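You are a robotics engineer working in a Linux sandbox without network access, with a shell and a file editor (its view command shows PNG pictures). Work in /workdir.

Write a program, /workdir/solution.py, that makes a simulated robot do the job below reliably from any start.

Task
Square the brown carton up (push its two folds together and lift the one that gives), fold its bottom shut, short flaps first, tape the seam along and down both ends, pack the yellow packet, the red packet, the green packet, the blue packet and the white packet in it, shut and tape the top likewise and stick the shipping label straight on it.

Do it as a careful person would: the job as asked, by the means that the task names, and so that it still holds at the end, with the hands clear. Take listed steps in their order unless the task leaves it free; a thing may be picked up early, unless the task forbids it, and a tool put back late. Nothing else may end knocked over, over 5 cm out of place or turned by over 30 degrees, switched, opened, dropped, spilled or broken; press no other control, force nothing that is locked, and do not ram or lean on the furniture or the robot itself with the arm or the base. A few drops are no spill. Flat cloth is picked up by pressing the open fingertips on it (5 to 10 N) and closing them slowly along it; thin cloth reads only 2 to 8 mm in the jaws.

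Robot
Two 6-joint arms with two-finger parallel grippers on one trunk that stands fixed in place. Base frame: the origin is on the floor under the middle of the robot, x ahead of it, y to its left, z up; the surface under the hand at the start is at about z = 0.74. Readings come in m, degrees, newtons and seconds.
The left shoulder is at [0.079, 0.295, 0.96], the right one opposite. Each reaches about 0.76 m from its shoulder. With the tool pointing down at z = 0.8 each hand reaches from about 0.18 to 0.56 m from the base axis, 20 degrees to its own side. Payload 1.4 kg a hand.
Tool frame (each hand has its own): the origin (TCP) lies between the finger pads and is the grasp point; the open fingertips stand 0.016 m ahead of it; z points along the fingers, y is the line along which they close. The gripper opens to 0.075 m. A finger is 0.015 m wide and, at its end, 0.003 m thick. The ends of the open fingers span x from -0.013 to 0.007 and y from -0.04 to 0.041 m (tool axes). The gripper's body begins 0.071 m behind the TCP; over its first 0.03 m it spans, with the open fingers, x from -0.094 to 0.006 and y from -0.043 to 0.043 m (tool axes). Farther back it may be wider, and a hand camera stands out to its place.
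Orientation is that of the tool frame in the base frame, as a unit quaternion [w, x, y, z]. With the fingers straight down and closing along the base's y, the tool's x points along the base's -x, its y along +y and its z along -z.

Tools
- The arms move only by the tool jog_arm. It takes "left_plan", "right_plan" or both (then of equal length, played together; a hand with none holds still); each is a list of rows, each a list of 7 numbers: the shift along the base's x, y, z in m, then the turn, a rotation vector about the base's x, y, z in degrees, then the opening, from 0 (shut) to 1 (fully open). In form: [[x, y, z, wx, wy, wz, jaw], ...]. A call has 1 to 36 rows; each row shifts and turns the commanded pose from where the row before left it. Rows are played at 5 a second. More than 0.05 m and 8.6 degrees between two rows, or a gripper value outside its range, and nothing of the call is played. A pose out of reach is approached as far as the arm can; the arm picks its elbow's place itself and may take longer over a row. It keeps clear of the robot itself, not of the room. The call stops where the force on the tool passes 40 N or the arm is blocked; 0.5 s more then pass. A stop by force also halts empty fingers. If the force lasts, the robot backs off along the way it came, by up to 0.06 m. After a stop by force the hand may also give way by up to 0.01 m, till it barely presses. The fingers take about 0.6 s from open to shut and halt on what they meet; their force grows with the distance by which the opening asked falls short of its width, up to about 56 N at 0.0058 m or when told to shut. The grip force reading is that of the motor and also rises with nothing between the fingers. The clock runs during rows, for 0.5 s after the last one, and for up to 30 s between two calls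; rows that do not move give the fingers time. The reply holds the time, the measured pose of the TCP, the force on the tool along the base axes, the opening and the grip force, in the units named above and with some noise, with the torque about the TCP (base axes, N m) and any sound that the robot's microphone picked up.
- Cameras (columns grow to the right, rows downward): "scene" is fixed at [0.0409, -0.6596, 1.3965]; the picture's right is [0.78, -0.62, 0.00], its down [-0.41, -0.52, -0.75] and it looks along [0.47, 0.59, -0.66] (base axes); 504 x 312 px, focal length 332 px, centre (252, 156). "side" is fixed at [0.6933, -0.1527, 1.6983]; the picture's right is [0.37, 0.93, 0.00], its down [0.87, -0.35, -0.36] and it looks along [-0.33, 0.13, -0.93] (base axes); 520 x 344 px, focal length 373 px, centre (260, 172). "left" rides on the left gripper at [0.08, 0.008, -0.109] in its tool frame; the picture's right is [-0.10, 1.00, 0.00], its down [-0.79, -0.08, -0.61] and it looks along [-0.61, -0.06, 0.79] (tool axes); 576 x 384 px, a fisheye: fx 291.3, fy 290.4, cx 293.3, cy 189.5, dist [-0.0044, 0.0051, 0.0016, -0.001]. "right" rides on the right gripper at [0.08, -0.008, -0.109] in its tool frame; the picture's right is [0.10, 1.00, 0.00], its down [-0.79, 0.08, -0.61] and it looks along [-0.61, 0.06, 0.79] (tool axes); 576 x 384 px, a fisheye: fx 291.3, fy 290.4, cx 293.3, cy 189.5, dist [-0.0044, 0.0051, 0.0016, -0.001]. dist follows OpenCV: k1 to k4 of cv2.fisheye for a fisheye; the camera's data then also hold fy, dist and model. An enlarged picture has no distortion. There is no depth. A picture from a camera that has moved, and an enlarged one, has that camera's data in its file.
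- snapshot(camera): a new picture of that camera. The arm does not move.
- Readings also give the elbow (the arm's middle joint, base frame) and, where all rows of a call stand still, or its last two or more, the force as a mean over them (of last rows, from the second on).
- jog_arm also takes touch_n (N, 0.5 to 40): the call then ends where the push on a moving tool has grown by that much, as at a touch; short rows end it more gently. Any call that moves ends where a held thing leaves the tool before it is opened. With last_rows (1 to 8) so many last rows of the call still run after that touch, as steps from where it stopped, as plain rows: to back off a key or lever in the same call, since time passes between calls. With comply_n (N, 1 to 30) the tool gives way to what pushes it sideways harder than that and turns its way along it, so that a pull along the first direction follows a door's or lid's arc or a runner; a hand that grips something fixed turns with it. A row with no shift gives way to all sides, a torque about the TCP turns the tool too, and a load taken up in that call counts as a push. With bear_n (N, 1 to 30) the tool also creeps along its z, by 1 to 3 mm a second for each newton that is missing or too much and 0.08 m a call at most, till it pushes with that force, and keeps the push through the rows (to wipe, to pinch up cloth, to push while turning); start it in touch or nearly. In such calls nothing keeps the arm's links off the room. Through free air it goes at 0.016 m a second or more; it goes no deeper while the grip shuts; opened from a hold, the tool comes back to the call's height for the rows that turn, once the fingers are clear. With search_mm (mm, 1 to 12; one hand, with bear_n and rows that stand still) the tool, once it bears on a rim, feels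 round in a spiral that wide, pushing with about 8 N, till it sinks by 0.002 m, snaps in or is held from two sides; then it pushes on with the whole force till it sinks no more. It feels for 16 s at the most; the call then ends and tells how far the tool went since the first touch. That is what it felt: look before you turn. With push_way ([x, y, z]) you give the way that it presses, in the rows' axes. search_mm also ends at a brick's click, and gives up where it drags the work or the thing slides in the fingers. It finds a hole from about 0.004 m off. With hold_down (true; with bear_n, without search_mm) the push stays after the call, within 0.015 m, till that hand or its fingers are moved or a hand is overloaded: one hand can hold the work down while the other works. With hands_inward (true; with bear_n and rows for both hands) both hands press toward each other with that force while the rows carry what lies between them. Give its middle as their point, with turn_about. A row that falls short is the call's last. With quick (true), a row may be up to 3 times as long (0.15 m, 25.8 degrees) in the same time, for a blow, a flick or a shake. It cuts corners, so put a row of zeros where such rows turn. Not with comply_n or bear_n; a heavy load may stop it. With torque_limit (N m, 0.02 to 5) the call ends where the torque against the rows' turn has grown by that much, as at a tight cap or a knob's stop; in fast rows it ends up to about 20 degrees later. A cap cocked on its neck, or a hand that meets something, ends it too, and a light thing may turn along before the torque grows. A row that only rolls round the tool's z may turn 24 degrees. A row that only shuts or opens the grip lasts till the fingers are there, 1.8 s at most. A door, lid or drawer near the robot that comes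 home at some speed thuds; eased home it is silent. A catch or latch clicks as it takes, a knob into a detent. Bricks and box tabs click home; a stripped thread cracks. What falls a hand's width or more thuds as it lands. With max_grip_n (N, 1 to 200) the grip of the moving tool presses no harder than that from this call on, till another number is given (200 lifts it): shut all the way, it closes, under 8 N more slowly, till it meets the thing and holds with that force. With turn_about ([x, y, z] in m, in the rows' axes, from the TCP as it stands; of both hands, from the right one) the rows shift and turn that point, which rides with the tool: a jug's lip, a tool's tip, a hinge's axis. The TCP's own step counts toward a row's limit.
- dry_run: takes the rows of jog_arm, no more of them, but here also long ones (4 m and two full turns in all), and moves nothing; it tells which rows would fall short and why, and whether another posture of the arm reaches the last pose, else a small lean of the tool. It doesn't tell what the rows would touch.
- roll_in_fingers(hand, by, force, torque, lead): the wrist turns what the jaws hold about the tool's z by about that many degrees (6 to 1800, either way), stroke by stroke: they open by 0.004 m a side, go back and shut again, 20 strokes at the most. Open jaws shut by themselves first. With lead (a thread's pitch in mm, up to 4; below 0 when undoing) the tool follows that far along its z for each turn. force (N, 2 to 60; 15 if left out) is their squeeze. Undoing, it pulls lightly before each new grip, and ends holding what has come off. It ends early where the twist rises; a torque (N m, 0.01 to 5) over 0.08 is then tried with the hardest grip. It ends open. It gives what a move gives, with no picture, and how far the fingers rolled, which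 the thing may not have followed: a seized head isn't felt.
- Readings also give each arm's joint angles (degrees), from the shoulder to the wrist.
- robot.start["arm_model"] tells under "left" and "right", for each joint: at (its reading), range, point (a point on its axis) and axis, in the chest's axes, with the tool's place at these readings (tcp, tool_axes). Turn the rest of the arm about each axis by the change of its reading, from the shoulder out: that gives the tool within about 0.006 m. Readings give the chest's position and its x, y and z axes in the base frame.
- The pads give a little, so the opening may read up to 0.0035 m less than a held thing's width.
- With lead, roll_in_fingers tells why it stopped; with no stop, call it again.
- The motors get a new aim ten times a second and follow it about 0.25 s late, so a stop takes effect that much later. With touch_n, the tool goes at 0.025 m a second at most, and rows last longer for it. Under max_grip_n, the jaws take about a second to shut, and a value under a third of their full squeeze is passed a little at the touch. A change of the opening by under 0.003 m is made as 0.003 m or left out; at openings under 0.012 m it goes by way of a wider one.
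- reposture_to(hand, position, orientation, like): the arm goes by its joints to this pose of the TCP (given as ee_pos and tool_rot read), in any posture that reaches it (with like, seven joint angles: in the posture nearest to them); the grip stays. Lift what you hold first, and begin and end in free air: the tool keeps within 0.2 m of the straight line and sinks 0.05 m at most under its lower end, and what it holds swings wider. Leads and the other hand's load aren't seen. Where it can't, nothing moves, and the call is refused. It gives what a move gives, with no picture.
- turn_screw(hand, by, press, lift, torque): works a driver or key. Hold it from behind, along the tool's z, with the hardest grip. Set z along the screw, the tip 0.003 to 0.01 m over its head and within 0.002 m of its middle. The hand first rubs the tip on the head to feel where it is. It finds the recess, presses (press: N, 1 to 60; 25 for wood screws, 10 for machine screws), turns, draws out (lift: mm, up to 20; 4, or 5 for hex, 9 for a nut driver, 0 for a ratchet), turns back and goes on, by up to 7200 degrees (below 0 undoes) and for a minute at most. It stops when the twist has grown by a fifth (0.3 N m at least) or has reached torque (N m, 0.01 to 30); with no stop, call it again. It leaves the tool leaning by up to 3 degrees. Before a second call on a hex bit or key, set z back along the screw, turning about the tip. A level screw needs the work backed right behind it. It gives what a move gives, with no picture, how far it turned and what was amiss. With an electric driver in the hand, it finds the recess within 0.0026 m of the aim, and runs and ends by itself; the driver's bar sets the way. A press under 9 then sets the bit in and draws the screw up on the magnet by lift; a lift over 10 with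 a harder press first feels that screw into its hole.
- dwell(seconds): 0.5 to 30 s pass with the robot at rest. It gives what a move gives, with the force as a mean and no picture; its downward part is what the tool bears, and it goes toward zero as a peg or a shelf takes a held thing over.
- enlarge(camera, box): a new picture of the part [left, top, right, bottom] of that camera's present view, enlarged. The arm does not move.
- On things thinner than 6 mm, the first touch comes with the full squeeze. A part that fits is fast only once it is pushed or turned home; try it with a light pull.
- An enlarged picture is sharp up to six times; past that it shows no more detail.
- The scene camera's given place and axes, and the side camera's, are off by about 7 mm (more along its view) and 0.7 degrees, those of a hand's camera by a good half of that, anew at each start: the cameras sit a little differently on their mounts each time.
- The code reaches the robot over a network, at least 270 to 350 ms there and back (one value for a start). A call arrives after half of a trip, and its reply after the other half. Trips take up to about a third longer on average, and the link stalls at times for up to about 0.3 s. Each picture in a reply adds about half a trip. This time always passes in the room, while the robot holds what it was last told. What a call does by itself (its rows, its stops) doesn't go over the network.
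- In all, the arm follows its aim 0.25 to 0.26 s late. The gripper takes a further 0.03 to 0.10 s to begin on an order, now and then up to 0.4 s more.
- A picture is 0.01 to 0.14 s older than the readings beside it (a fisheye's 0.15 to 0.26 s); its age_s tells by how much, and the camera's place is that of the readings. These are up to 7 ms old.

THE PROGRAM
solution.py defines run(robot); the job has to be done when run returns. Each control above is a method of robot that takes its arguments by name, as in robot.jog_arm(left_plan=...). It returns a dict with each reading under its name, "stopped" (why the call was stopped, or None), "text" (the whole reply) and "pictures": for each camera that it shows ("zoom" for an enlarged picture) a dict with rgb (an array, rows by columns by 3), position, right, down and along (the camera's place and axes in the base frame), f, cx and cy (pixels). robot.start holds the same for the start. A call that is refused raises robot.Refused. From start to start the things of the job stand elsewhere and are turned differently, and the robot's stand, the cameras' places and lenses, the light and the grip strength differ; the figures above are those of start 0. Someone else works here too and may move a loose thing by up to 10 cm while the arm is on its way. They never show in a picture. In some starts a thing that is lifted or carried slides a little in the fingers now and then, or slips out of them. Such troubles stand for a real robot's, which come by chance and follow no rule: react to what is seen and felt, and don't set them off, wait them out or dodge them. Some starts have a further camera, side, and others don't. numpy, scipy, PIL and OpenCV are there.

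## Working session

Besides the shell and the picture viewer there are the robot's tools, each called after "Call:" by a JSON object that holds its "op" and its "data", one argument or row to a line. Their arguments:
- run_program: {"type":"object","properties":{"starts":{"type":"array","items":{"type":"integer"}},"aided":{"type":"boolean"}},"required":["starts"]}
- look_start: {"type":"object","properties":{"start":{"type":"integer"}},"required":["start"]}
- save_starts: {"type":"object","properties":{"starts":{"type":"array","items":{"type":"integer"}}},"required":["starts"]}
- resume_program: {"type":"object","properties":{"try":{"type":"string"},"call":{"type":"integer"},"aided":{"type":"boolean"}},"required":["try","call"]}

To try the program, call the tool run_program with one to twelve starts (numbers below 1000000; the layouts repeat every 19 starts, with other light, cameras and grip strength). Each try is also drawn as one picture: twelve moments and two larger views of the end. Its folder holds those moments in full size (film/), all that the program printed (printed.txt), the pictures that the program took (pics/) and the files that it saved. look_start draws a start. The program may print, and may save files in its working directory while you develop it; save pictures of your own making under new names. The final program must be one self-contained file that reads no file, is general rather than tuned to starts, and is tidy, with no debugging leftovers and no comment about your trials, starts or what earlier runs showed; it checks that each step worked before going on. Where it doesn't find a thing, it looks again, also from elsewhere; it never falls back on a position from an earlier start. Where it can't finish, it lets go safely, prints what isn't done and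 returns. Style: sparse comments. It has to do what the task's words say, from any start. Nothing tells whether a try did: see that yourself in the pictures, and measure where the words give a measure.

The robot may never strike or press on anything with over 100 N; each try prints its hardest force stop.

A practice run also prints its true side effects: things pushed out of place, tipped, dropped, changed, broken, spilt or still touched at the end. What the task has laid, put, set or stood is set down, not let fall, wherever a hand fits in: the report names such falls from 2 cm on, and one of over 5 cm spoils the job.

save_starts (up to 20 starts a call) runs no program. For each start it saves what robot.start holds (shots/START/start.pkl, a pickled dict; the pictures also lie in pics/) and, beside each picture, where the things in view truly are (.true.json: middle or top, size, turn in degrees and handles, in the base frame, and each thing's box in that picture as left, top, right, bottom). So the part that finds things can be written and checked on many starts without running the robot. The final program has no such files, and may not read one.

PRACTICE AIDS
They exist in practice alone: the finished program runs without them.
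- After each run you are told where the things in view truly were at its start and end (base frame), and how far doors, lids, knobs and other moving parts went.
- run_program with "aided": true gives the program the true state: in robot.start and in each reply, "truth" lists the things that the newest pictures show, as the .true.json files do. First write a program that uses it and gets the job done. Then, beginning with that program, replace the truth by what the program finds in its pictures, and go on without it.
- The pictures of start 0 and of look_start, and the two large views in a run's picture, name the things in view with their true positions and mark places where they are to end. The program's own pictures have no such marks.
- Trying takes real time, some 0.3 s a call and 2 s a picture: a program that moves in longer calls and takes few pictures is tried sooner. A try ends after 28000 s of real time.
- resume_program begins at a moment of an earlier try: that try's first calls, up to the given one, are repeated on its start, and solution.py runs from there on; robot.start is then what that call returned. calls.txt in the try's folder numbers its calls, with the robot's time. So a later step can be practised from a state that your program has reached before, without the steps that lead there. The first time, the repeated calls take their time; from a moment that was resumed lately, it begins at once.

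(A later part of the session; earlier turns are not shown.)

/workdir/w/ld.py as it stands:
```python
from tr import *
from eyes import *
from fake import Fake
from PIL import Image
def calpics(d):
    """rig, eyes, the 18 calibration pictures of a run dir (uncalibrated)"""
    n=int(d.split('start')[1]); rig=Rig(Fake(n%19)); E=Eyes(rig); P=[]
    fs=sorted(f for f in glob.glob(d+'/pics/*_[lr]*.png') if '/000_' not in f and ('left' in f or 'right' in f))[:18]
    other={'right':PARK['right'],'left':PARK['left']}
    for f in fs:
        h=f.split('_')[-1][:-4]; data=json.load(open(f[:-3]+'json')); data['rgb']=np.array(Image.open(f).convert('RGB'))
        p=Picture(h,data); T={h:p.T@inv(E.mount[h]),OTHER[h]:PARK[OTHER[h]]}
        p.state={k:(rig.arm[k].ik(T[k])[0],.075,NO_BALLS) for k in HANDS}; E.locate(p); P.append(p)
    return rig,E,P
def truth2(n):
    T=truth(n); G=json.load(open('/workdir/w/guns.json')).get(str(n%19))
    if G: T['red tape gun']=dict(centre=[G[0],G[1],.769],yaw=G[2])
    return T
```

```bash
cd /workdir; cat src/rig.py; cat w/sim.py
```

```text
from arm import *

# ---------------------------------------------------------------- motion

NO_BALLS = np.zeros((0, 4))
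PARK = {h: pose((0.27, -0.47 * SIDE[h], 1.0), DOWN) for h in HANDS}


class Press:
    """A tool pose at which a point (the fingertip if none is given) is to exert a force."""

    def __init__(self, T, force, point=None):
        self.T, self.force = T, force
        self.point = apply(T, FINGERTIP) if point is None else point


class Load:
    """What a hand carries, in its tool frame."""

    def __init__(self, balls=NO_BALLS, weight=0.0, middle=np.zeros(3)):
        self.balls, self.weight, self.middle = balls, weight, middle


class Rig:
    """Both arms. Poses given and returned are true ones; the joints' offsets are allowed for here."""

    def __init__(self, robot):
        self.robot, self.reply = robot, robot.start
        self.arm = {h: Arm(h, self.reply['arm_model'][h], vec(*self.reply['chest position'])) for h in HANDS}
        self.sent = {h: self.read(h) for h in HANDS}
        self.unsure = {h: False for h in HANDS}
        self.jaw = {h: min(self.opening(h), STROKE) for h in HANDS}
        self.load = {h: Load() for h in HANDS}
        self.things, self.heard, self.idle = {}, [], set(HANDS)

    def call(self, name, **args):
        try:
            reply = getattr(self.robot, name)(**args)
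        except self.robot.Refused as refusal:
            raise Trouble(f'{name} was refused: {refusal}') from None
        if 'left_ee_pos' in reply:
            self.reply = reply
        self.heard += re.findall(r'heard: (.*)', reply.get('text') or '')
        return reply

    def read(self, h):
        w, x, y, z = self.reply[h + '_tool_rot']
        return pose(self.reply[h + '_ee_pos'] + self.arm[h].shift, Rotation.from_quat([x, y, z, w]).as_matrix())

    def correct(self, h, offset, shift):
        arm = self.arm[h]
        self.sent[h] = shifted(self.sent[h], shift - arm.shift)
        arm.base, arm.offset, arm.shift = arm.base + shift - arm.shift, offset, shift

    def joints(self, h):
        return self.arm[h].true(self.arm[h].ik(self.read(h))[0])

    def aimed(self, h):
        return self.arm[h].true(self.arm[h].ik(self.sent[h])[0])

    def tool(self, h):
        return self.arm[h].fk(self.joints(h))

    def opening(self, h):
        return self.reply[h + '_opening']

    def force(self, h):
        return vec(*self.reply[h + '_ft_force'])

    def lead(self, h, q):
        arm, load = self.arm[h], self.load[h]
        return arm.give(q, apply(arm.fk(q), load.middle), Z * load.weight) if load.weight else 0

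    def command(self, h, goal):
        arm = self.arm[h]
        T = goal.T if isinstance(goal, Press) else goal
        q, margin = arm.ik(T)
        if margin < 1:
            near = arm.nearest(T, keep=1.5)
            q, margin = arm.ik(near)
            if margin < 0 or angle(T, near) > 20:
                raise Trouble(f'the {h} hand cannot reach {T[:3, 3].round(3)}')
        lead = self.lead(h, q) + (arm.give(q, goal.point, goal.force) if isinstance(goal, Press) else 0)
        return arm.fk(arm.motor(q, lead))

    def play(self, paths, jaw=None, step=0.03, turn=7.0, hold=0, **options):
        """Plays commanded poses, the same number for each hand; True if it ended at a touch."""
        self.jaw.update({h: w for h, w in (jaw or {}).items() if w is not None})
        self.idle -= set(paths)
        track = {h: [self.sent[h]] for h in paths}
        for ends in zip(*paths.values()):
            legs = [(h, track[h][-1], end) for h, end in zip(paths, ends)]
            n = max(max(norm((b - a)[:3, 3]) / step, angle(a, b) / turn, 1) for _, a, b in legs)
            n = math.ceil(n - 1e-6)
            for h, a, b in legs:
                track[h] += [blend(a, b, (k + 1) / n) for k in range(n)]
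        for h in track:
            track[h] += track[h][-1:] * hold
        for first in range(0, len(next(iter(track.values()))) - 1, 36):
            plans = {}
            for h, poses in track.items():
                part = poses[first:first + 37]
                plans[h + '_plan'] = [[*map(float, (b - a)[:3, 3]), *map(float, np.degrees(logr(b[:3, :3] @ a[:3, :3].T))),
                                       float(min(1.0, self.jaw[h] / STROKE))] for a, b in zip(part, part[1:])]
                self.sent[h] = part[-1]
            reply = self.call('jog_arm', **plans, **options)
            short = re.search(r'.*out of reach.*', reply['text'])
            if reply['stopped'] or short:
                for h in track:
                    self.sent[h], self.unsure[h] = self.read(h), True
                if 'touch_n' in options and not short and 'limit' not in reply['stopped']:
                    return True
                raise Trouble(reply['stopped'] or short.group())
        return False

    def move(self, h, goals, jaw=None, **options):
        goals = goals if isinstance(goals, list) else [goals]
        return self.play({h: [self.command(h, g) for g in goals]}, {h: jaw}, **options)

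    def move_both(self, pairs, **options):
        return self.play({h: [self.command(h, pair[k]) for pair in pairs] for k, h in enumerate(HANDS)}, **options)

    def grip(self, h, jaw, force=None, hold=3):
        options = {} if force is None else {'max_grip_n': force}
        self.play({h: [self.sent[h]]}, {h: jaw}, hold=hold, **options)
        return self.opening(h)

    def settle(self, h, T, within=0.002):
        """Takes out what the soft joints trail; for free air."""
        now = self.tool(h)
        if norm((T - now)[:3, 3]) > within:
            self.play({h: [pose(self.sent[h][:3, 3] + 0.8 * (T - now)[:3, 3], self.sent[h][:3, :3])]})

    def boxes(self, ignore=()):
        return [box for name, boxes in self.things.items() if name not in ignore for box in boxes]

    def clearance(self, h, q, jaw=None, ignore=(), other=True, load=None, floor=TABLE):
        """Clearance of the arm at joints q from the table, the things, the trunk and the other arm."""
        arm, load = self.arm[h], self.load[h].balls if load is None else load
        hull = arm.balls(q)
        fine = arm.balls(q, np.vstack([hand_balls(self.jaw[h] if jaw is None else jaw), load]))[..., 4:, :]
        room = np.minimum(box_gap(fine, self.boxes(ignore)), (fine[..., 2] - fine[..., 3]).min(-1) - floor)
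        room = np.minimum(room, trunk_gap(np.concatenate([hull[..., 4:, :], fine[..., 11:, :]], -2)))
        room = np.minimum(room, gap(hull[..., :3, :], hull[..., 15:, :]) - 0.025)
        if other:
            o = OTHER[h]
            theirs = self.arm[o].balls(self.aimed(o), np.vstack([HULL_BALLS, self.load[o].balls]))
            room = np.minimum(room, gap(arm.balls(q, np.vstack([HULL_BALLS, load])), theirs) - 0.02)
        return room

    def ease(self, h, poses, jaw=STROKE, ignore=(), load=NO_BALLS, floor=TABLE - 0.03):
        """The least margin along a path, or along each of several: degrees at the joints, millimetres from things."""
        q, margin = self.arm[h].ik(np.array([g.T if isinstance(g, Press) else g for g in poses]))
        ease = margin.min(-1, keepdims=True)
        within = ease[..., 0] > 0
        room = self.clearance(h, q[within], jaw, ignore, False, load, floor)
        ease[within] = np.minimum(ease[within], 1000 * room.min(-1, keepdims=True))
        return ease[..., 0]

    def route(self, h, a, b, margin, **what):
        """A list of postures from a to b with free straight joint moves between them, or None."""
        arm, ends = self.arm[h], np.array([a, b])
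        at_ends = self.clearance(h, ends, **what)

        def free(p, q):
            path = np.linspace(p, q, int(np.abs(q - p).max() / 2.5) + 2)
            allowed = (at_ends - 0.002 + 0.0006 * np.abs(path[:, None] - ends).max(-1)).min(-1)
            return (self.clearance(h, path, **what) >= np.minimum(allowed, margin)).all()

        if free(a, b):
            return [a, b]
        rng = np.random.default_rng(0)
        away = [arm.nearest(shifted(backed(T, back), Z * up)) for T in arm.fk(ends)
                for back, up in ((0.04, 0), (0.1, 0), (0, 0.04), (0, 0.09), (0, 0.15), (0, 0.22), (0.05, 0.1))]
        away, reach = arm.ik(np.array(away))
        wild = a + rng.uniform(0, 1, (400, 1)) * (b - a) + rng.normal(0, 1, (400, 6)) * (20, 25, 25, 30, 25, 25)
        wild = wild[(arm.margin(wild) > 6) & (wild[:, 2] > 35) & (np.abs(wild[:, 4] - 90) < 70)]
        wild = wild[(np.abs(arm.ik(arm.fk(wild))[0] - wild).max(-1) < 1) & (arm.fk(wild)[:, 2, 2] < 0)]
        nodes = np.vstack([ends, away[reach > 3.5], wild[self.clearance(h, wild, **what) > margin + 0.01][:70]])
        cost = norm((nodes[:, None] - nodes) * (1.5, 1.5, 1, 0.7, 0.7, 0.4)) + 8
        known = set()
        for _ in range(400):
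            before = dijkstra(cost, directed=False, indices=1, return_predecessors=True)[1]
            if before[0] < 0:
                break
            chain = [0]
            while chain[-1] != 1:
                chain.append(before[chain[-1]])
            for i, j in zip(chain, chain[1:]):
                if (i, j) not in known and not free(nodes[i], nodes[j]):
                    cost[i, j] = cost[j, i] = 0
                    break
                known.add((i, j))
            else:
                return list(nodes[chain])
        return None

    def travel(self, h, goal, jaw=None, ignore=(), step=0.045, hold=0):
        """Goes round everything to a pose or a posture."""
        arm = self.arm[h]
        if goal.shape == (4, 4):
            goal, margin = arm.ik(arm.nearest(goal, keep=2))
            if margin < 0:
                raise Trouble(f'the {h} hand cannot get there')
        what = dict(jaw=self.opening(h) if jaw is None else jaw, ignore=ignore)
        o = OTHER[h]
        if o in self.idle and gap(arm.balls(np.linspace(self.joints(h), goal, 8)), self.arm[o].balls(self.aimed(o))).min() < 0.045:
            self.idle.clear()
            self.park(o)
        for margin in (0.025, 0.01, 0.002):
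            route = self.route(h, self.joints(h), goal, margin, **what)
            if route:
                break
        else:
            raise Trouble(f'no free way for the {h} hand')
        poses = [self.sent[h]] * (2 if what['jaw'] < self.opening(h) - 0.01 else 0)
        for p, q in zip(route, route[1:]):
            line = np.linspace(p, q, 60)
            line = arm.fk(arm.motor(line, self.lead(h, line)))
            last = line[0]
            for T, after in zip(line[1:], line[2:]):
                if norm((after - last)[:3, 3]) > step or angle(after, last) > 8:
                    poses.append(T)
                    last = T
            poses.append(line[-1])
        self.play({h: poses}, {h: jaw}, step=0.049, turn=8.5, hold=hold)
        if self.unsure[h]:
            x, y, z, w = map(float, Rotation.from_matrix(self.sent[h][:3, :3]).as_quat())
            self.call('reposture_to', hand=h, position=[*map(float, self.sent[h][:3, 3] - arm.shift)],
                      orientation=[w, x, y, z], like=[*map(float, self.reply[h + '_joint angles'])])
            self.unsure[h] = False

    def travel_both(self, pair, jaws=(None, None), ignore=()):
        goals, jaws = dict(zip(HANDS, pair)), dict(zip(HANDS, jaws))
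        postures = {h: self.arm[h].ik(goals[h])[0] for h in HANDS}
        apart = {h: gap(self.arm[h].balls(postures[h]), self.arm[OTHER[h]].balls(self.aimed(OTHER[h]))) for h in HANDS}
        first = max(HANDS, key=apart.get)
        if apart[first] < 0.04:
            self.park(OTHER[first])
        self.idle.clear()
        for h in (first, OTHER[first]):
            self.travel(h, goals[h], jaws[h], ignore)

    def park(self, h, jaw=None):
        if norm((self.tool(h) - PARK[h])[:3, 3]) > 0.03:
            self.travel(h, PARK[h], jaw)
"""kinematic rehearsal of the whole job: beliefs are truth"""
from ld import *
import job, room, carton, things, geo, rig as rigm
from job import *
def gunof(n):
    T=truth2(n)
    if 'red tape gun' in T: t=T['red tape gun']; return placed(*t['centre'],t['yaw'])
    c=T['brown carton']; p=apply(placed(*c['centre'],c['yaw']),vec(.29,0,0)); return placed(p[0]-.02,p[1]-.085,.769,4)
EDGE={4:.312,18:.316,3:.264,5:.264,10:.264,2:.216,6:.216}
def setup(n):
    f=Fake(n); J=Job(f); R=J.room; T=truth2(n); r=J.rig
    R.edge=EDGE.get(n,.16); R.put('gun',gunof(n)); R.wood={0:.3,1:.352,2:.304,3:.2,4:.296,6:.196,7:.196,8:.344,9:.3,10:.352}.get(n,round((T['shipping label']['centre'][1]+.145)/.05)*.05); R.wood=max(R.wood,.2); R.right_edge=R.wood-.9
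    for c in COLOURS: t=T[c+' packet']; R.put(c,placed(*t['centre'],t['yaw']))
    t=T['shipping label']; R.put('label',placed(*t['centre'],t['yaw']))
    t=T['brown carton']; p=apply(placed(*t['centre'],t['yaw']),X*.0855); R.put_carton(Carton(p[0],p[1],t['yaw'],shear=87))
    r.things['leaflet']=[Box(placed(max(T['white packet']['centre'][0]+.06,R.edge+.43),R.wood-.49,TABLE,0)@LEAFLET_SLOPE@pose((0.15,0,-0.045)),(0.32,0.44,0.1))]; del r.things['unexplored']
    R.again=R.pick_out=lambda *a:True; R.fit_carton=lambda p,g,*a:R.put_carton(g[0]) or True; J.tape.sight=lambda *a:None; things.fit=lambda p,f,v,s:(vec(*v),1); R.on_top=lambda k,*a:1; R.tell_way_up=lambda:None; sk=J.tape.stroke; J.tape.stroke=lambda *a,**k:sk(*a,**k)+'rip rip snap'; J.carton.squeeze=lambda a:.03; R.eyes.take=lambda h:type('P',(),dict(T=r.tool(h)@R.eyes.mount[h]))
    r.grip0=r.grip
    def grip(h,jaw,force=None,hold=3):
        if jaw==0 and force: jaw={13:.05,200:.022}.get(force,.003)
        r.grip0(h,jaw,force,hold); return jaw
    r.grip=grip
    return f,J
def wrapfits():
    f0=carton.first_that_fits
    def f1(options,ease,enough,what):
        o=f0(options,ease,enough,what); e=ease(o)
        if e<enough: LOG.append('%s %.0f'%(what[:12],e))
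        return o
    carton.first_that_fits=things.first_that_fits=f1
LOG=[]
_req=carton.require
def _r(ok,msg):
    if not any(w in msg for w in ('not flat under','does not go down')): _req(ok,msg)
carton.require=things.require=_r
if __name__=='__main__':
  import traceback; wrapfits()
  for n in map(int,sys.argv[1:]):
    f,J=setup(n); LOG.clear(); t0=time.process_time(); ts=[]
    for o,name in((J.packets,'pick'),(J.carton,'slide'),(J.carton,'drag')):
        def w(*a,g=getattr(o,name),name=name): LOG.append(a[0][0]+a[1][0].upper() if name=='pick' else name+'(%.2f %.2f %.0f)'%(a[0][-1].x,a[0][-1].y,a[0][-1].yaw)); return g(*a)
        setattr(o,name,w)
    for k,(what,step,*a) in enumerate(J.steps()[1:]):
        try: step(*a); ts.append(round(f.t)); LOG.append('|')
        except Trouble as e: print(n,'FAIL',what,':',e,[l.name+':%d'%l.lineno for l in traceback.extract_tb(e.__traceback__)[1:]]); break
    print(n,' '.join(LOG),'t',ts[-1:], 'cpu %.0f'%(time.process_time()-t0),flush=True)
```

```bash
cd /workdir; cat src/carton.py
```

```text
from room import *

# ---------------------------------------------------------------- working the carton
# In the carton's frame x runs along the seam to the right, y away from the robot.

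def first_that_fits(options, ease, enough, what):
    """The first option with enough ease, else the easiest one."""
    tried = []
    for option in options:
        tried.append((ease(option), option))
        if tried[-1][0] >= enough:
            return option
    best, option = max(tried, key=lambda t: t[0], default=(-1, None))
    require(best > 1, f'there is no room to {what}')
    return option


def leaning(tilt, lean=0, camera=-Y):
    """Fingers down, tilted toward +x and leaned toward +y."""
    return rot(X, lean) @ tool(-Z + X * tan(tilt), camera)


class Squaring:
    """One hand's poses at its fold of the lying carton; s runs from the left fold toward the right one."""

    def __init__(self, h, carton, across, lean):
        self.frame = carton.at(TABLE) @ pose((-0.1325 - 0.0855 * sin(carton.shear), across, 0))
        self.left, self.lean, self.opened = h == 'left', lean, 90 - carton.shear
        self.slide = 0.012 + 0.085 * sin(max(carton.shear, 0)) ** 2

    def pose(self, s, z, tilt):
        lean = self.lean * (min(1, (80 - tilt) / 60) if self.lean > 0 else max(0, tilt - 20) / 46)
        return self.frame @ tip(vec(s, 0, z), rot(Y, -tilt) @ leaning(0, lean))

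    def beside(self, z):
        if self.left:
            return self.pose(0, z, 25)
        return self.pose(0.268 + 0.17 * cos(self.opened), z + max(0.17 * sin(self.opened) - 0.012, 0), 10 * (self.opened < 20))

    def pushing(self, up, force):
        """Both fingers lean left, to meet the lower wall at the left fold and the upper one at the right: else the carton locks."""
        if self.left:
            return Press(self.pose(0, 0, 25), self.frame[:3, 0] * 0.8 * force - Z * 4)
        return Press(self.pose(0.243 + 0.17 * cos(up), 0.001 + 0.168 * sin(up), np.interp(up, (20, 60), (10, 0))), -self.frame[:3, 0] * force)

    def bending(self, up, force=0, out=0.0):
        s, inward = np.interp(up, (60, 85), (0.008, self.slide)), self.frame[:3, :3] @ vec(1, 0, 0.3)
        if self.left:
            return Press(self.pose(s, 0.025, np.interp(up, (60, 85, 130), (30, 50, 66))), inward * force)
        foot, length = s + 0.247 + (0.007 - 0.025 * cos(up)) / sin(up), np.interp(up, (60, 90), (0.165, 0.145))
        return Press(self.pose(foot + length * cos(up) + out, length * sin(up), 0), -inward * force)

    def leaving(self):
        if self.left:
            return [self.bending(125).T, self.bending(110).T, self.pose(self.slide - 0.045, 0.06, 50)]
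        return [self.bending(100).T, self.bending(85, 0, 0.02).T, shifted(self.bending(85, 0, 0.09).T, Z * 0.03)]

    def path(self):
        work = [self.pushing(up, 0) for up in (0, 30, 60) if up > self.opened - 8] + [self.bending(up) for up in (60, 85, 100, 120, 135)]
        return [self.beside(0.07), self.beside(0), *(press.T for press in work), *self.leaving()]


def raising(carton, spot):
    """The left hand's way in to the upper flap of the lying carton, and from there till it stands on the spot."""
    start, end = apply(carton.at(TABLE), Y * carton.deep), apply(spot.at(TABLE), -Y * HALF_SHORT)
    hinge = vec(0, -carton.deep - HALF_HIGH, 0.175)
    hold = hinge + (-0.045, -0.068, 0)
    pinch = pose(hold, tool(level(30), level(120)))

    def tipped(up):
        k = up / 90
        return placed(*(start + k * (end - start)), carton.yaw + k * k * (spot.yaw - carton.yaw)) @ pose(R=rot(X, -up))

    entry = tipped(0) @ about(hold, X, -12) @ pinch
    lift = [tipped(up) @ about(hinge, X, up / 6 - 15) @ pinch for up in range(0, 91, 5)]
    return [backed(entry, 0.09), entry], lift


def clasp(carton, h, style, out=0.0, up=0.0):
    """A hand at an end wall: the left with shut fingers, the right with two points."""
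    frame = carton.at(TABLE + up + (carton.deep + 0.004 if carton.standing else 0.08))
    if h == 'left':
        return frame @ tip(-X * (0.124 + out), leaning(35 - style[0], style[1], level(-90 - style[2])))
    R = leaning(style[0] - 8, style[1] / 2, -X)
    return frame @ pose(X * (0.121 + out) - R @ vec(0.006, 0, 0.016), R)


def flipping(carton, h):
    """Presses of one pad on an end wall: the way in, and the lift and swing over the far flap."""
    s, frame = SIDE[h], carton.at(0)

    def pad(point, lean, out=0.0, force=0.0):
        R, spot = leaning(-30 * s, lean), point + s * X * (HALF_LONG + out)
        T = pose(spot - 0.014 * R[:, 2] - 0.0375 * s * np.sign(R[0, 1]) * R[:, 1], R)
        return Press(frame @ T, frame[:3, :3] @ vec(-s, 0, 0.1) * force, apply(frame, spot))

    y = -0.069 - 0.004 * s
    low, high = vec(0, y, TABLE + 0.144), vec(0, y, TABLE + 0.226)
    swing = [vec(0, y + 0.212 * sin(a), TABLE + 0.002 + 0.212 * cos(a)) for a in np.linspace(5, 43, 9)]
    return ([pad(low + (0, -0.02, 0.05), 45, 0.035), pad(low, 45, 0.02), pad(low, 45, 0.004)],
            [pad(low + k * (high - low), 45 - 20 * k, 0, 5.5) for k in np.linspace(0, 1, 11)] + [pad(p, 25, 0, 5.5) for p in swing])


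def corner(carton, side, up, back=0.0):
    """The left hand at the left corner of the near (-1) or far (1) flap."""
    hinge = vec(0, side * 0.0865, -0.002)
    R = leaning(62 if side < 0 else 46, 0, -X)
    return backed(carton.rim() @ about(hinge, X, side * up) @ pose(hinge + (-0.097, 0, 0.062), R), back)


def between(a, b, s):
    return replace(a, x=a.x + s * (b.x - a.x), y=a.y + s * (b.y - a.y), yaw=a.yaw + s * (b.yaw - a.yaw))


def apart(a, b):
    return math.hypot(a.x - b.x, a.y - b.y) + 0.002 * abs(a.yaw - b.yaw)


def outline_of(carton):
    return np.vstack(carton.shape()[0][1])


class CartonWork:
    def __init__(self, rig, room):
        self.rig, self.room = rig, room

    def squaring(self, h, carton, ignore=()):
        """How easily this hand squares the carton, and the way that suits it."""
        best = -1, None
        for lean, across in itertools.product((0, 8, -8, 15, -15, 22, 30), (0.03, 0.005, -0.02)):
            way = Squaring(h, carton, across, lean)
            best = max(best, (self.rig.ease(h, way.path(), 0, ('carton', *ignore)), way), key=lambda tried: tried[0])
            if best[0] >= 8:
                break
        return best

    def squaring_ease(self, carton, ignore=()):
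        """The carton rises as it opens, so it must not reach under the robot's shelf."""
        off_shelf = 1000 * (outline_of(carton)[:, 0].min() - 0.155)
        return min(off_shelf, *(1.4 * self.squaring(h, carton, ignore)[0] for h in HANDS)) if off_shelf > 0 else -1

    def fingertips(self):
        """From the left fingertip to the right one: along the carton and up."""
        left, right = (apply(self.rig.tool(h), FINGERTIP) for h in HANDS)
        return ((right - left) @ self.room.carton.at(0)[:3, :3])[::2]

    def push_open(self, ways):
        """Pushes the folds together and lifts the right one as it gives."""
        rig, opened = self.rig, ways[0].opened
        rig.move_both([[way.beside(-0.003) for way in ways]], step=0.004, hold=1)
        require(apply(rig.tool('left'), FINGERTIP)[2] < TABLE + 0.005, 'a fingertip came down on the carton')

        def push(*stages, **options):
            rig.move_both([[way.pushing(*stage) for way in ways] for stage in stages], **options)

        for force in (13, 17, 21) if opened < 8 else (8,):
            push((opened - 3, 0), (opened - 3, 5), (opened + 6, 6), (opened + 6, force), step=0.005, hold=2)
            push(*zip(np.linspace(opened + 9, 62, 9), np.linspace(force - 2, 4, 9)), step=0.008, hold=1)
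            if norm(self.fingertips()) < 0.375:
                return
            push((30, 8), (10, 7), (1, 7), step=0.012)
        raise Trouble('the carton does not give')

    def bend_over(self, ways, start):
        """Card springs back, so the walls are pushed well past square."""
        rig, ups = self.rig, [up for up in (60, 70, 85, 100, 110, 120, 135) if up > start - 10]
        rig.move_both([[way.bending(up, 3 + up / 60) for way in ways] for up in ups], step=0.01, hold=1)
        for force in (7, 9, 11):
            if self.fingertips().sum() > 0.257:
                rig.move_both([[way.bending(135, force) for way in ways]], step=0.006, hold=1)

    def square(self):
        rig, room = self.rig, self.room
        for turn in range(5):
            front = room.carton.at(0) @ pose(-X * 0.0855 * sin(room.carton.shear))
            room.guesses = [replace(room.carton, shear=shear, **dict(zip('xy', apply(front, X * 0.0855 * sin(shear)))))
                            for shear in (room.carton.shear, FLAT_SHEAR, 70, 45, 20, 0)]
            carton = room.see_carton(HANDS, ['shear'])
            if carton.shear < 5 + 2 * turn:
                return
            if carton.shear > 80:
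                carton = self.place_for(self.squaring_ease, carton, (carton.yaw, -80, -90), 'square it')
            ways = [self.squaring(h, carton)[1] for h in HANDS]
            require(all(ways), 'there is no room to square the carton')
            rig.travel_both([way.beside(0.07) for way in ways], (0, 0))
            rig.move_both([[way.beside(0.012) for way in ways]], step=0.015)
            if ways[0].opened < 55:
                self.push_open(ways)
            self.bend_over(ways, ways[0].opened)
            rig.move_both([[way.bending(up, 1) for way in ways] for up in (120, 100, 85)], step=0.014)
            self.bend_over(ways, 95)
            rig.move_both(list(zip(*(way.leaving() for way in ways))), step=0.012)
            x, y, _ = apply(ways[0].frame, X * (ways[0].slide + 0.14) - Y * 0.03)
            room.put_carton(replace(carton, x=x, y=y, shear=0))
        raise Trouble('the carton does not stay square')

    def room_round(self, carton, ignore=()):
        """Ease for the room that the carton has from things and from the table's edge."""
        points = outline_of(carton)
        return 500 * min(carton.x - self.room.edge - 0.06, *(box.distance(points).min() for box in self.rig.boxes(('carton', *ignore))))

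    def clasping(self, h, course):
        styles = [(tilt, lean, twist) for twist in (0, 25, 50) for lean in (0, 12, 24) for tilt in (0, 8, 16, 24)]
        return first_that_fits(styles, lambda style: self.rig.ease(
            h, [clasp(course[0], h, style, 0.034, 0.05)] + [clasp(c, h, style) for c in course], STROKE * (h == 'right'), ['carton']),
            6, 'slide the carton')

    def drag(self, course):
        """Two fingertips on the flat carton take it along."""
        rig = self.rig

        def both(carton, z=0.0, force=0):
            tips = {h: carton.at(TABLE + 0.008 + z) @ tip(vec(SIDE[h] * 0.11, 0.03, 0), leaning(-20 * SIDE[h])) for h in HANDS}
            return [Press(rig.arm[h].nearest(tips[h], keep=8), -Z * force) for h in HANDS]

        rig.travel_both([press.T for press in both(course[0], 0.05)], (0, 0))
        rig.move_both([both(course[0], 0.012), both(course[0], 0, 7)], step=0.008, hold=1)
        self.room.put_carton(course[-1])
        rig.move_both([both(carton, 0, 7) for carton in course], step=0.01, hold=1)
        rig.move_both([both(course[-1], 0.005), both(course[-1], 0.05)], step=0.015)

    def slide(self, course):
        rig, carton, target = self.rig, course[0], course[-1]
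        style = {h: self.clasping(h, course) for h in HANDS}

        def both(c, *more):
            return [clasp(c, h, style[h], *more) for h in HANDS]

        rig.travel_both(both(carton, 0.034, 0.05), (0, STROKE))
        rig.move_both([both(carton, 0.029), both(carton, 0.014)])
        rig.move_both([both(carton)], step=0.008)
        self.room.put_carton(target)
        rig.move_both([both(c) for c in course], step=0.015, hold=1)
        rig.move_both([both(target, 0.029), both(target, 0.034, 0.04)], step=0.02)

    def best_place(self, ease, wish, yaws, what, ignore=()):
        """A place with ample ease(carton), as near to the wish as can be, or the present one if none is much better."""
        carton = self.room.carton
        places = [replace(carton, x=x, y=y, yaw=yaw) for x, y, yaw in grid(np.arange(0.33, 0.5, 0.015), np.arange(-0.28, -0.09, 0.02), yaws)]
        places.sort(key=lambda c: apart(c, wish))

        def worth(place):
            if place is carton:
                return 2 * ease(carton) - 1
            room = self.room_round(place, ignore)
            return min(room, ease(place)) if room > 1 else -1

        return first_that_fits([carton] + places[:300], worth, 10, what)

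    def place_for(self, ease, wish, yaws, what):
        """Slides the carton to the best place, if need be."""
        for turn in range(4):
            carton = self.room.carton
            target = carton if ease(carton) > max(5 - 2 * turn, 1) else self.best_place(ease, wish, yaws, what)
            if target is carton:
                return carton
            (self.drag if carton.shear > 80 else self.slide)([between(carton, target, s) for s in np.linspace(0, 1, 12)])
            self.room.see_carton()
        raise Trouble(f'the carton is in no place to {what}')

    def stand_up(self, spot):
        rig, room = self.rig, self.room

        def ease(carton):
            if apart(carton, replace(spot, yaw=carton.yaw)) > 0.14:
                return -1
            entry, lift = raising(carton, spot)
            return rig.ease('left', entry + lift[::3], 0.04, ['carton'])

        for _ in range(4):
            if room.carton.standing:
                return
            carton = self.place_for(ease, room.carton, range(-100, -49, 10), 'stand it up')
            entry, lift = raising(carton, spot)
            rig.park('right')
            rig.travel('left', entry[0], 0.042)
            rig.move('left', entry[1], step=0.015)
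            room.guesses = [replace(carton, x=spot.x, y=spot.y, yaw=spot.yaw, standing=True)]
            room.guesses += [between(carton, spot, s) for s in (0, 0.5, 1)]
            if rig.grip('left', 0, 25, hold=6) > 0.0012:
                rig.move('left', lift, step=0.015, hold=1)
                room.put_carton(room.guesses[0])
            rig.grip('left', 0.034, hold=4)
            T = rig.tool('left')
            rig.move('left', rig.arm['left'].nearest(shifted(backed(T, 0.04), Z * 0.05 * room.carton.standing)), step=0.012)
            room.see_carton(HANDS, ['shear'] * (not carton.floored))
        raise Trouble('the carton does not stand')

    def squeeze(self, along):
        """How far the carton keeps the two hands from where they are sent."""
        return sum(SIDE[h] * (self.rig.read(h) - self.rig.sent[h])[:3, 3] @ along for h in HANDS)

    def swing_over(self, carton):
        """Lifts the carton by its near corners, so that it swings round, and lays it down; True if it stayed in the hands."""
        rig, along = self.rig, carton.at(0)[:3, 0]
        way_in, swing = (list(zip(*part)) for part in zip(*(flipping(carton, h) for h in HANDS)))
        rig.travel_both([press.T for press in way_in[0]], (STROKE, STROKE))
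        rig.move_both(way_in[1:], step=0.012)
        for first, last in ((0, 1), (1, 7), (7, 11), (11, 15), (15, 20)):
            rig.move_both(swing[first:last], step=0.012 if first else 0.006, turn=4, hold=1)
            held = self.squeeze(along) > 0.016
            if not held:
                break
        rig.move_both([[shifted(press.T, SIDE[h] * along * out + Z * up) for h, press in zip(HANDS, swing[last - 1])]
                       for out, up in ((0.004, 0), (0.025, 0.005), (0.035, 0.06 * (last > 15)))], step=0.012)
        return held

    def flip(self, wish):
        """Lays the carton over, away from the robot, so that its open end faces the robot."""
        rig, room = self.rig, self.room

        def laid(carton, beyond=0.08):
            x, y, _ = apply(carton.at(0), Y * beyond)
            return Carton(x, y, carton.yaw, floored=True)

        def ease(carton):
            if abs(carton.yaw + 78) > 16:
                return -1
            return min(self.room_round(laid(carton)) + 2, *(rig.ease(h, sum(flipping(carton, h), [])[::2], STROKE, ['carton']) for h in HANDS))

        for _ in range(4):
            if room.carton.floored:
                return
            carton = self.place_for(ease, wish, (-70, -75, -80), 'turn it over')
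            room.guesses = [laid(carton, beyond) for beyond in (0, -0.09, -0.045, 0.04, 0.08)] + [carton]
            if self.swing_over(carton):
                room.guesses = [laid(carton)]
            rig.things['carton'] = [box for guess in room.guesses for box in guess.boxes()]
            room.see_carton()
        raise Trouble('the carton does not turn over')

    def finger(self, h, a, w, z, tilt, lean, camera=-X):
        T = self.room.carton.rim() @ tip(vec(a, w, z - 0.002), leaning(tilt, lean, camera))
        return self.rig.arm[h].nearest(T, keep=7)

    def corner(self, *where):
        return corner(self.room.carton, *where)

    def ease(self, carton):
        return self.rig.ease('left', [corner(carton, *where) for where in ((-1, 0), (-1, 60, 0.055), (-1, 75), (1, 74))], 0.04, ['carton'])

    def fold_ends(self):
        """Each hand in turn pushes its short flap well past level, while the other keeps the carton from sliding."""
        rig, carton = self.rig, self.room.carton

        def at(h, a, z, tilt):
            return self.finger(h, SIDE[h] * a, -0.025, z, -SIDE[h] * tilt, 15 * (h == 'right'), -Y)

        def bending(h, up):
            force = carton.rim()[:3, :3] @ vec(-SIDE[h] * cos(up), 0, -sin(up)) * up / 28
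            return Press(at(h, 0.126 - 0.056 * sin(up), 0.056 * cos(up), 30 - up / 8), force)

        rig.travel_both([at(h, 0.165, 0.07, 25) for h in HANDS], (0, 0))
        for h, other, tilt in (('right', 'left', 38), ('left', 'right', 20)):
            brace = [at(other, 0.155, 0.06, tilt), at(other, 0.148, -0.014, tilt), at(other, 0.127, -0.014, tilt)]
            rig.move(other, brace, step=0.015)
            rig.move(h, [at(h, 0.143, 0.063, 30), *(bending(h, up) for up in np.linspace(0, 118, 9))], step=0.01)
            rig.move(h, [at(h, 0.075, 0.03, 20), at(h, 0.09, 0.11, 25)], step=0.02)
            rig.move(other, brace[::-1], step=0.02)
        self.room.put_carton(replace(carton, ends=60, shear=0))
        require(apart(carton, self.room.see_carton()) < 0.04, 'the carton slid away from the fingers')

    def pinch_corner(self, side, up):
        rig = self.rig
        rig.move('left', [self.corner(side, up, 0.02), self.corner(side, up)], step=0.015)
        require(rig.grip('left', 0, 15, hold=5) > 0.0012, 'the fingers missed the flap')

    def holder(self, a, w, z, tilt=35, lean=25):
        return self.finger('right', a, w, z, -tilt, lean)

    def folds_to(self, *ups):
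        """Takes the near flap along; False if it jams."""
        self.rig.move('left', [self.corner(-1, up) for up in ups], turn=5, hold=1)
        return self.rig.tool('left')[2, 3] - self.corner(-1, ups[-1])[2, 3] < 0.011

    def fold_near(self):
        """The left hand folds the near flap; it jams on a short flap that the right hand isn't keeping down."""
        rig, start, holder = self.rig, self.room.carton.near, self.holder
        rig.travel_both((self.corner(-1, start, 0.07), holder(0.03, 0, 0.12, 25, 30)), (0.042, 0))
        rig.move('right', [holder(-0.07, 0.03, 0.11, 30, 30), holder(-0.07, 0.04, 0.04), holder(-0.062, 0.04, 0.015),
                           holder(-0.06, 0.04, -0.012)], step=0.015)
        self.pinch_corner(-1, start)
        require(self.folds_to(*np.linspace(start, 43, 4)), 'the near flap jams')
        rig.move('right', holder(-0.04, 0.046, 0.014, 27, 14), step=0.015)
        for a, *slant in ((0.06, 2, 8), (-0.052, 25, 12)):
            rig.move('right', [holder(a, 0.04, z, *slant) for z in (0.03, -0.012)], step=0.02)
            jammed = not self.folds_to(60, 75)
            if jammed:
                rig.move('left', self.corner(-1, 60), turn=5)
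            rig.move('right', holder(a, 0.04, 0.045, *slant))
            if not jammed:
                break
        else:
            raise Trouble('the near flap jams')
        rig.move('right', [holder(0.075, -0.035, 0.055, 15, 20), holder(0.075, -0.035, 0.024, 15, 20)], step=0.02)
        rig.move('left', self.corner(-1, 66), 0.036, hold=2)
        rig.move('left', self.corner(-1, 60, 0.055))

    def press_near(self):
        rig, flat = self.rig, self.holder(0.075, -0.036, 0.004, 15, 20)
        rig.move('right', [flat, Press(flat, -Z * 8)], step=0.01, hold=1)
        self.room.put_carton(replace(self.room.carton, near=90, ends=90))
        require(self.height('right') < 0.012, 'the near flap does not go down')

    def fold_far(self):
        rig, start = self.rig, self.room.carton.far
        rig.travel('left', self.corner(1, start, 0.07), 0.042)
        self.pinch_corner(1, start)
        rig.move('left', [self.corner(1, up) for up in (*np.linspace(start, 74, 6), 58, 41)], turn=5)
        rig.grip('left', 0.042)
        rig.move('left', self.corner(1, 41, 0.06))
        self.room.put_carton(replace(self.room.carton, far=38))

    def height(self, h, point=FINGERTIP):
        return apply(inv(self.room.carton.rim()) @ self.rig.tool(h), point)[..., 2]

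    def hold_flaps(self):
        """One open finger of the left hand takes the far flap down, the other takes over the near one."""
        rig, room, jaw = self.rig, self.room, 0.055
        arc = [self.finger('left', -0.085, 0.087 - jaw / 2 - 0.06 * sin(up), 0.005 + 0.06 * cos(up), 28, 0) for up in (20, 35, 50, 70, 90)]
        rig.travel('left', shifted(arc[0], Z * 0.03), jaw)
        rig.move('left', arc + [Press(arc[-1], -Z * 16)], step=0.01, hold=1)
        room.put_carton(replace(room.carton, far=90))
        rig.move('right', [self.holder(0.085, -0.036, 0.03, 15, 20), self.holder(0.1, -0.03, 0.07, 15, 20)])
        require(self.height('left', FINGERTIP + np.outer((-1, 1), Y * jaw / 2)).max() < 0.011, 'the flaps are not flat under the fingers')

    def fold_flaps(self):
        """Ends with the left hand keeping the flaps shut."""
        rig, room = self.rig, self.room
        if room.carton.near < 20:
            self.fold_ends()
        if room.carton.far < 20 and room.carton.near < 46:
            self.fold_near()
        else:
            arc = [self.holder(0.075, 0.055 * sin(up) - 0.0865, 0.055 * cos(up), 15, 20) for up in (10, 30, 50, 70)]
            rig.travel('right', shifted(arc[0], Z * 0.04), 0)
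            rig.move('right', arc, step=0.012)
        self.press_near()
        room.see_carton(['left'])
        if room.carton.far < 30:
            self.fold_far()
        self.hold_flaps()
        room.see_carton(['right', 'right'])
```

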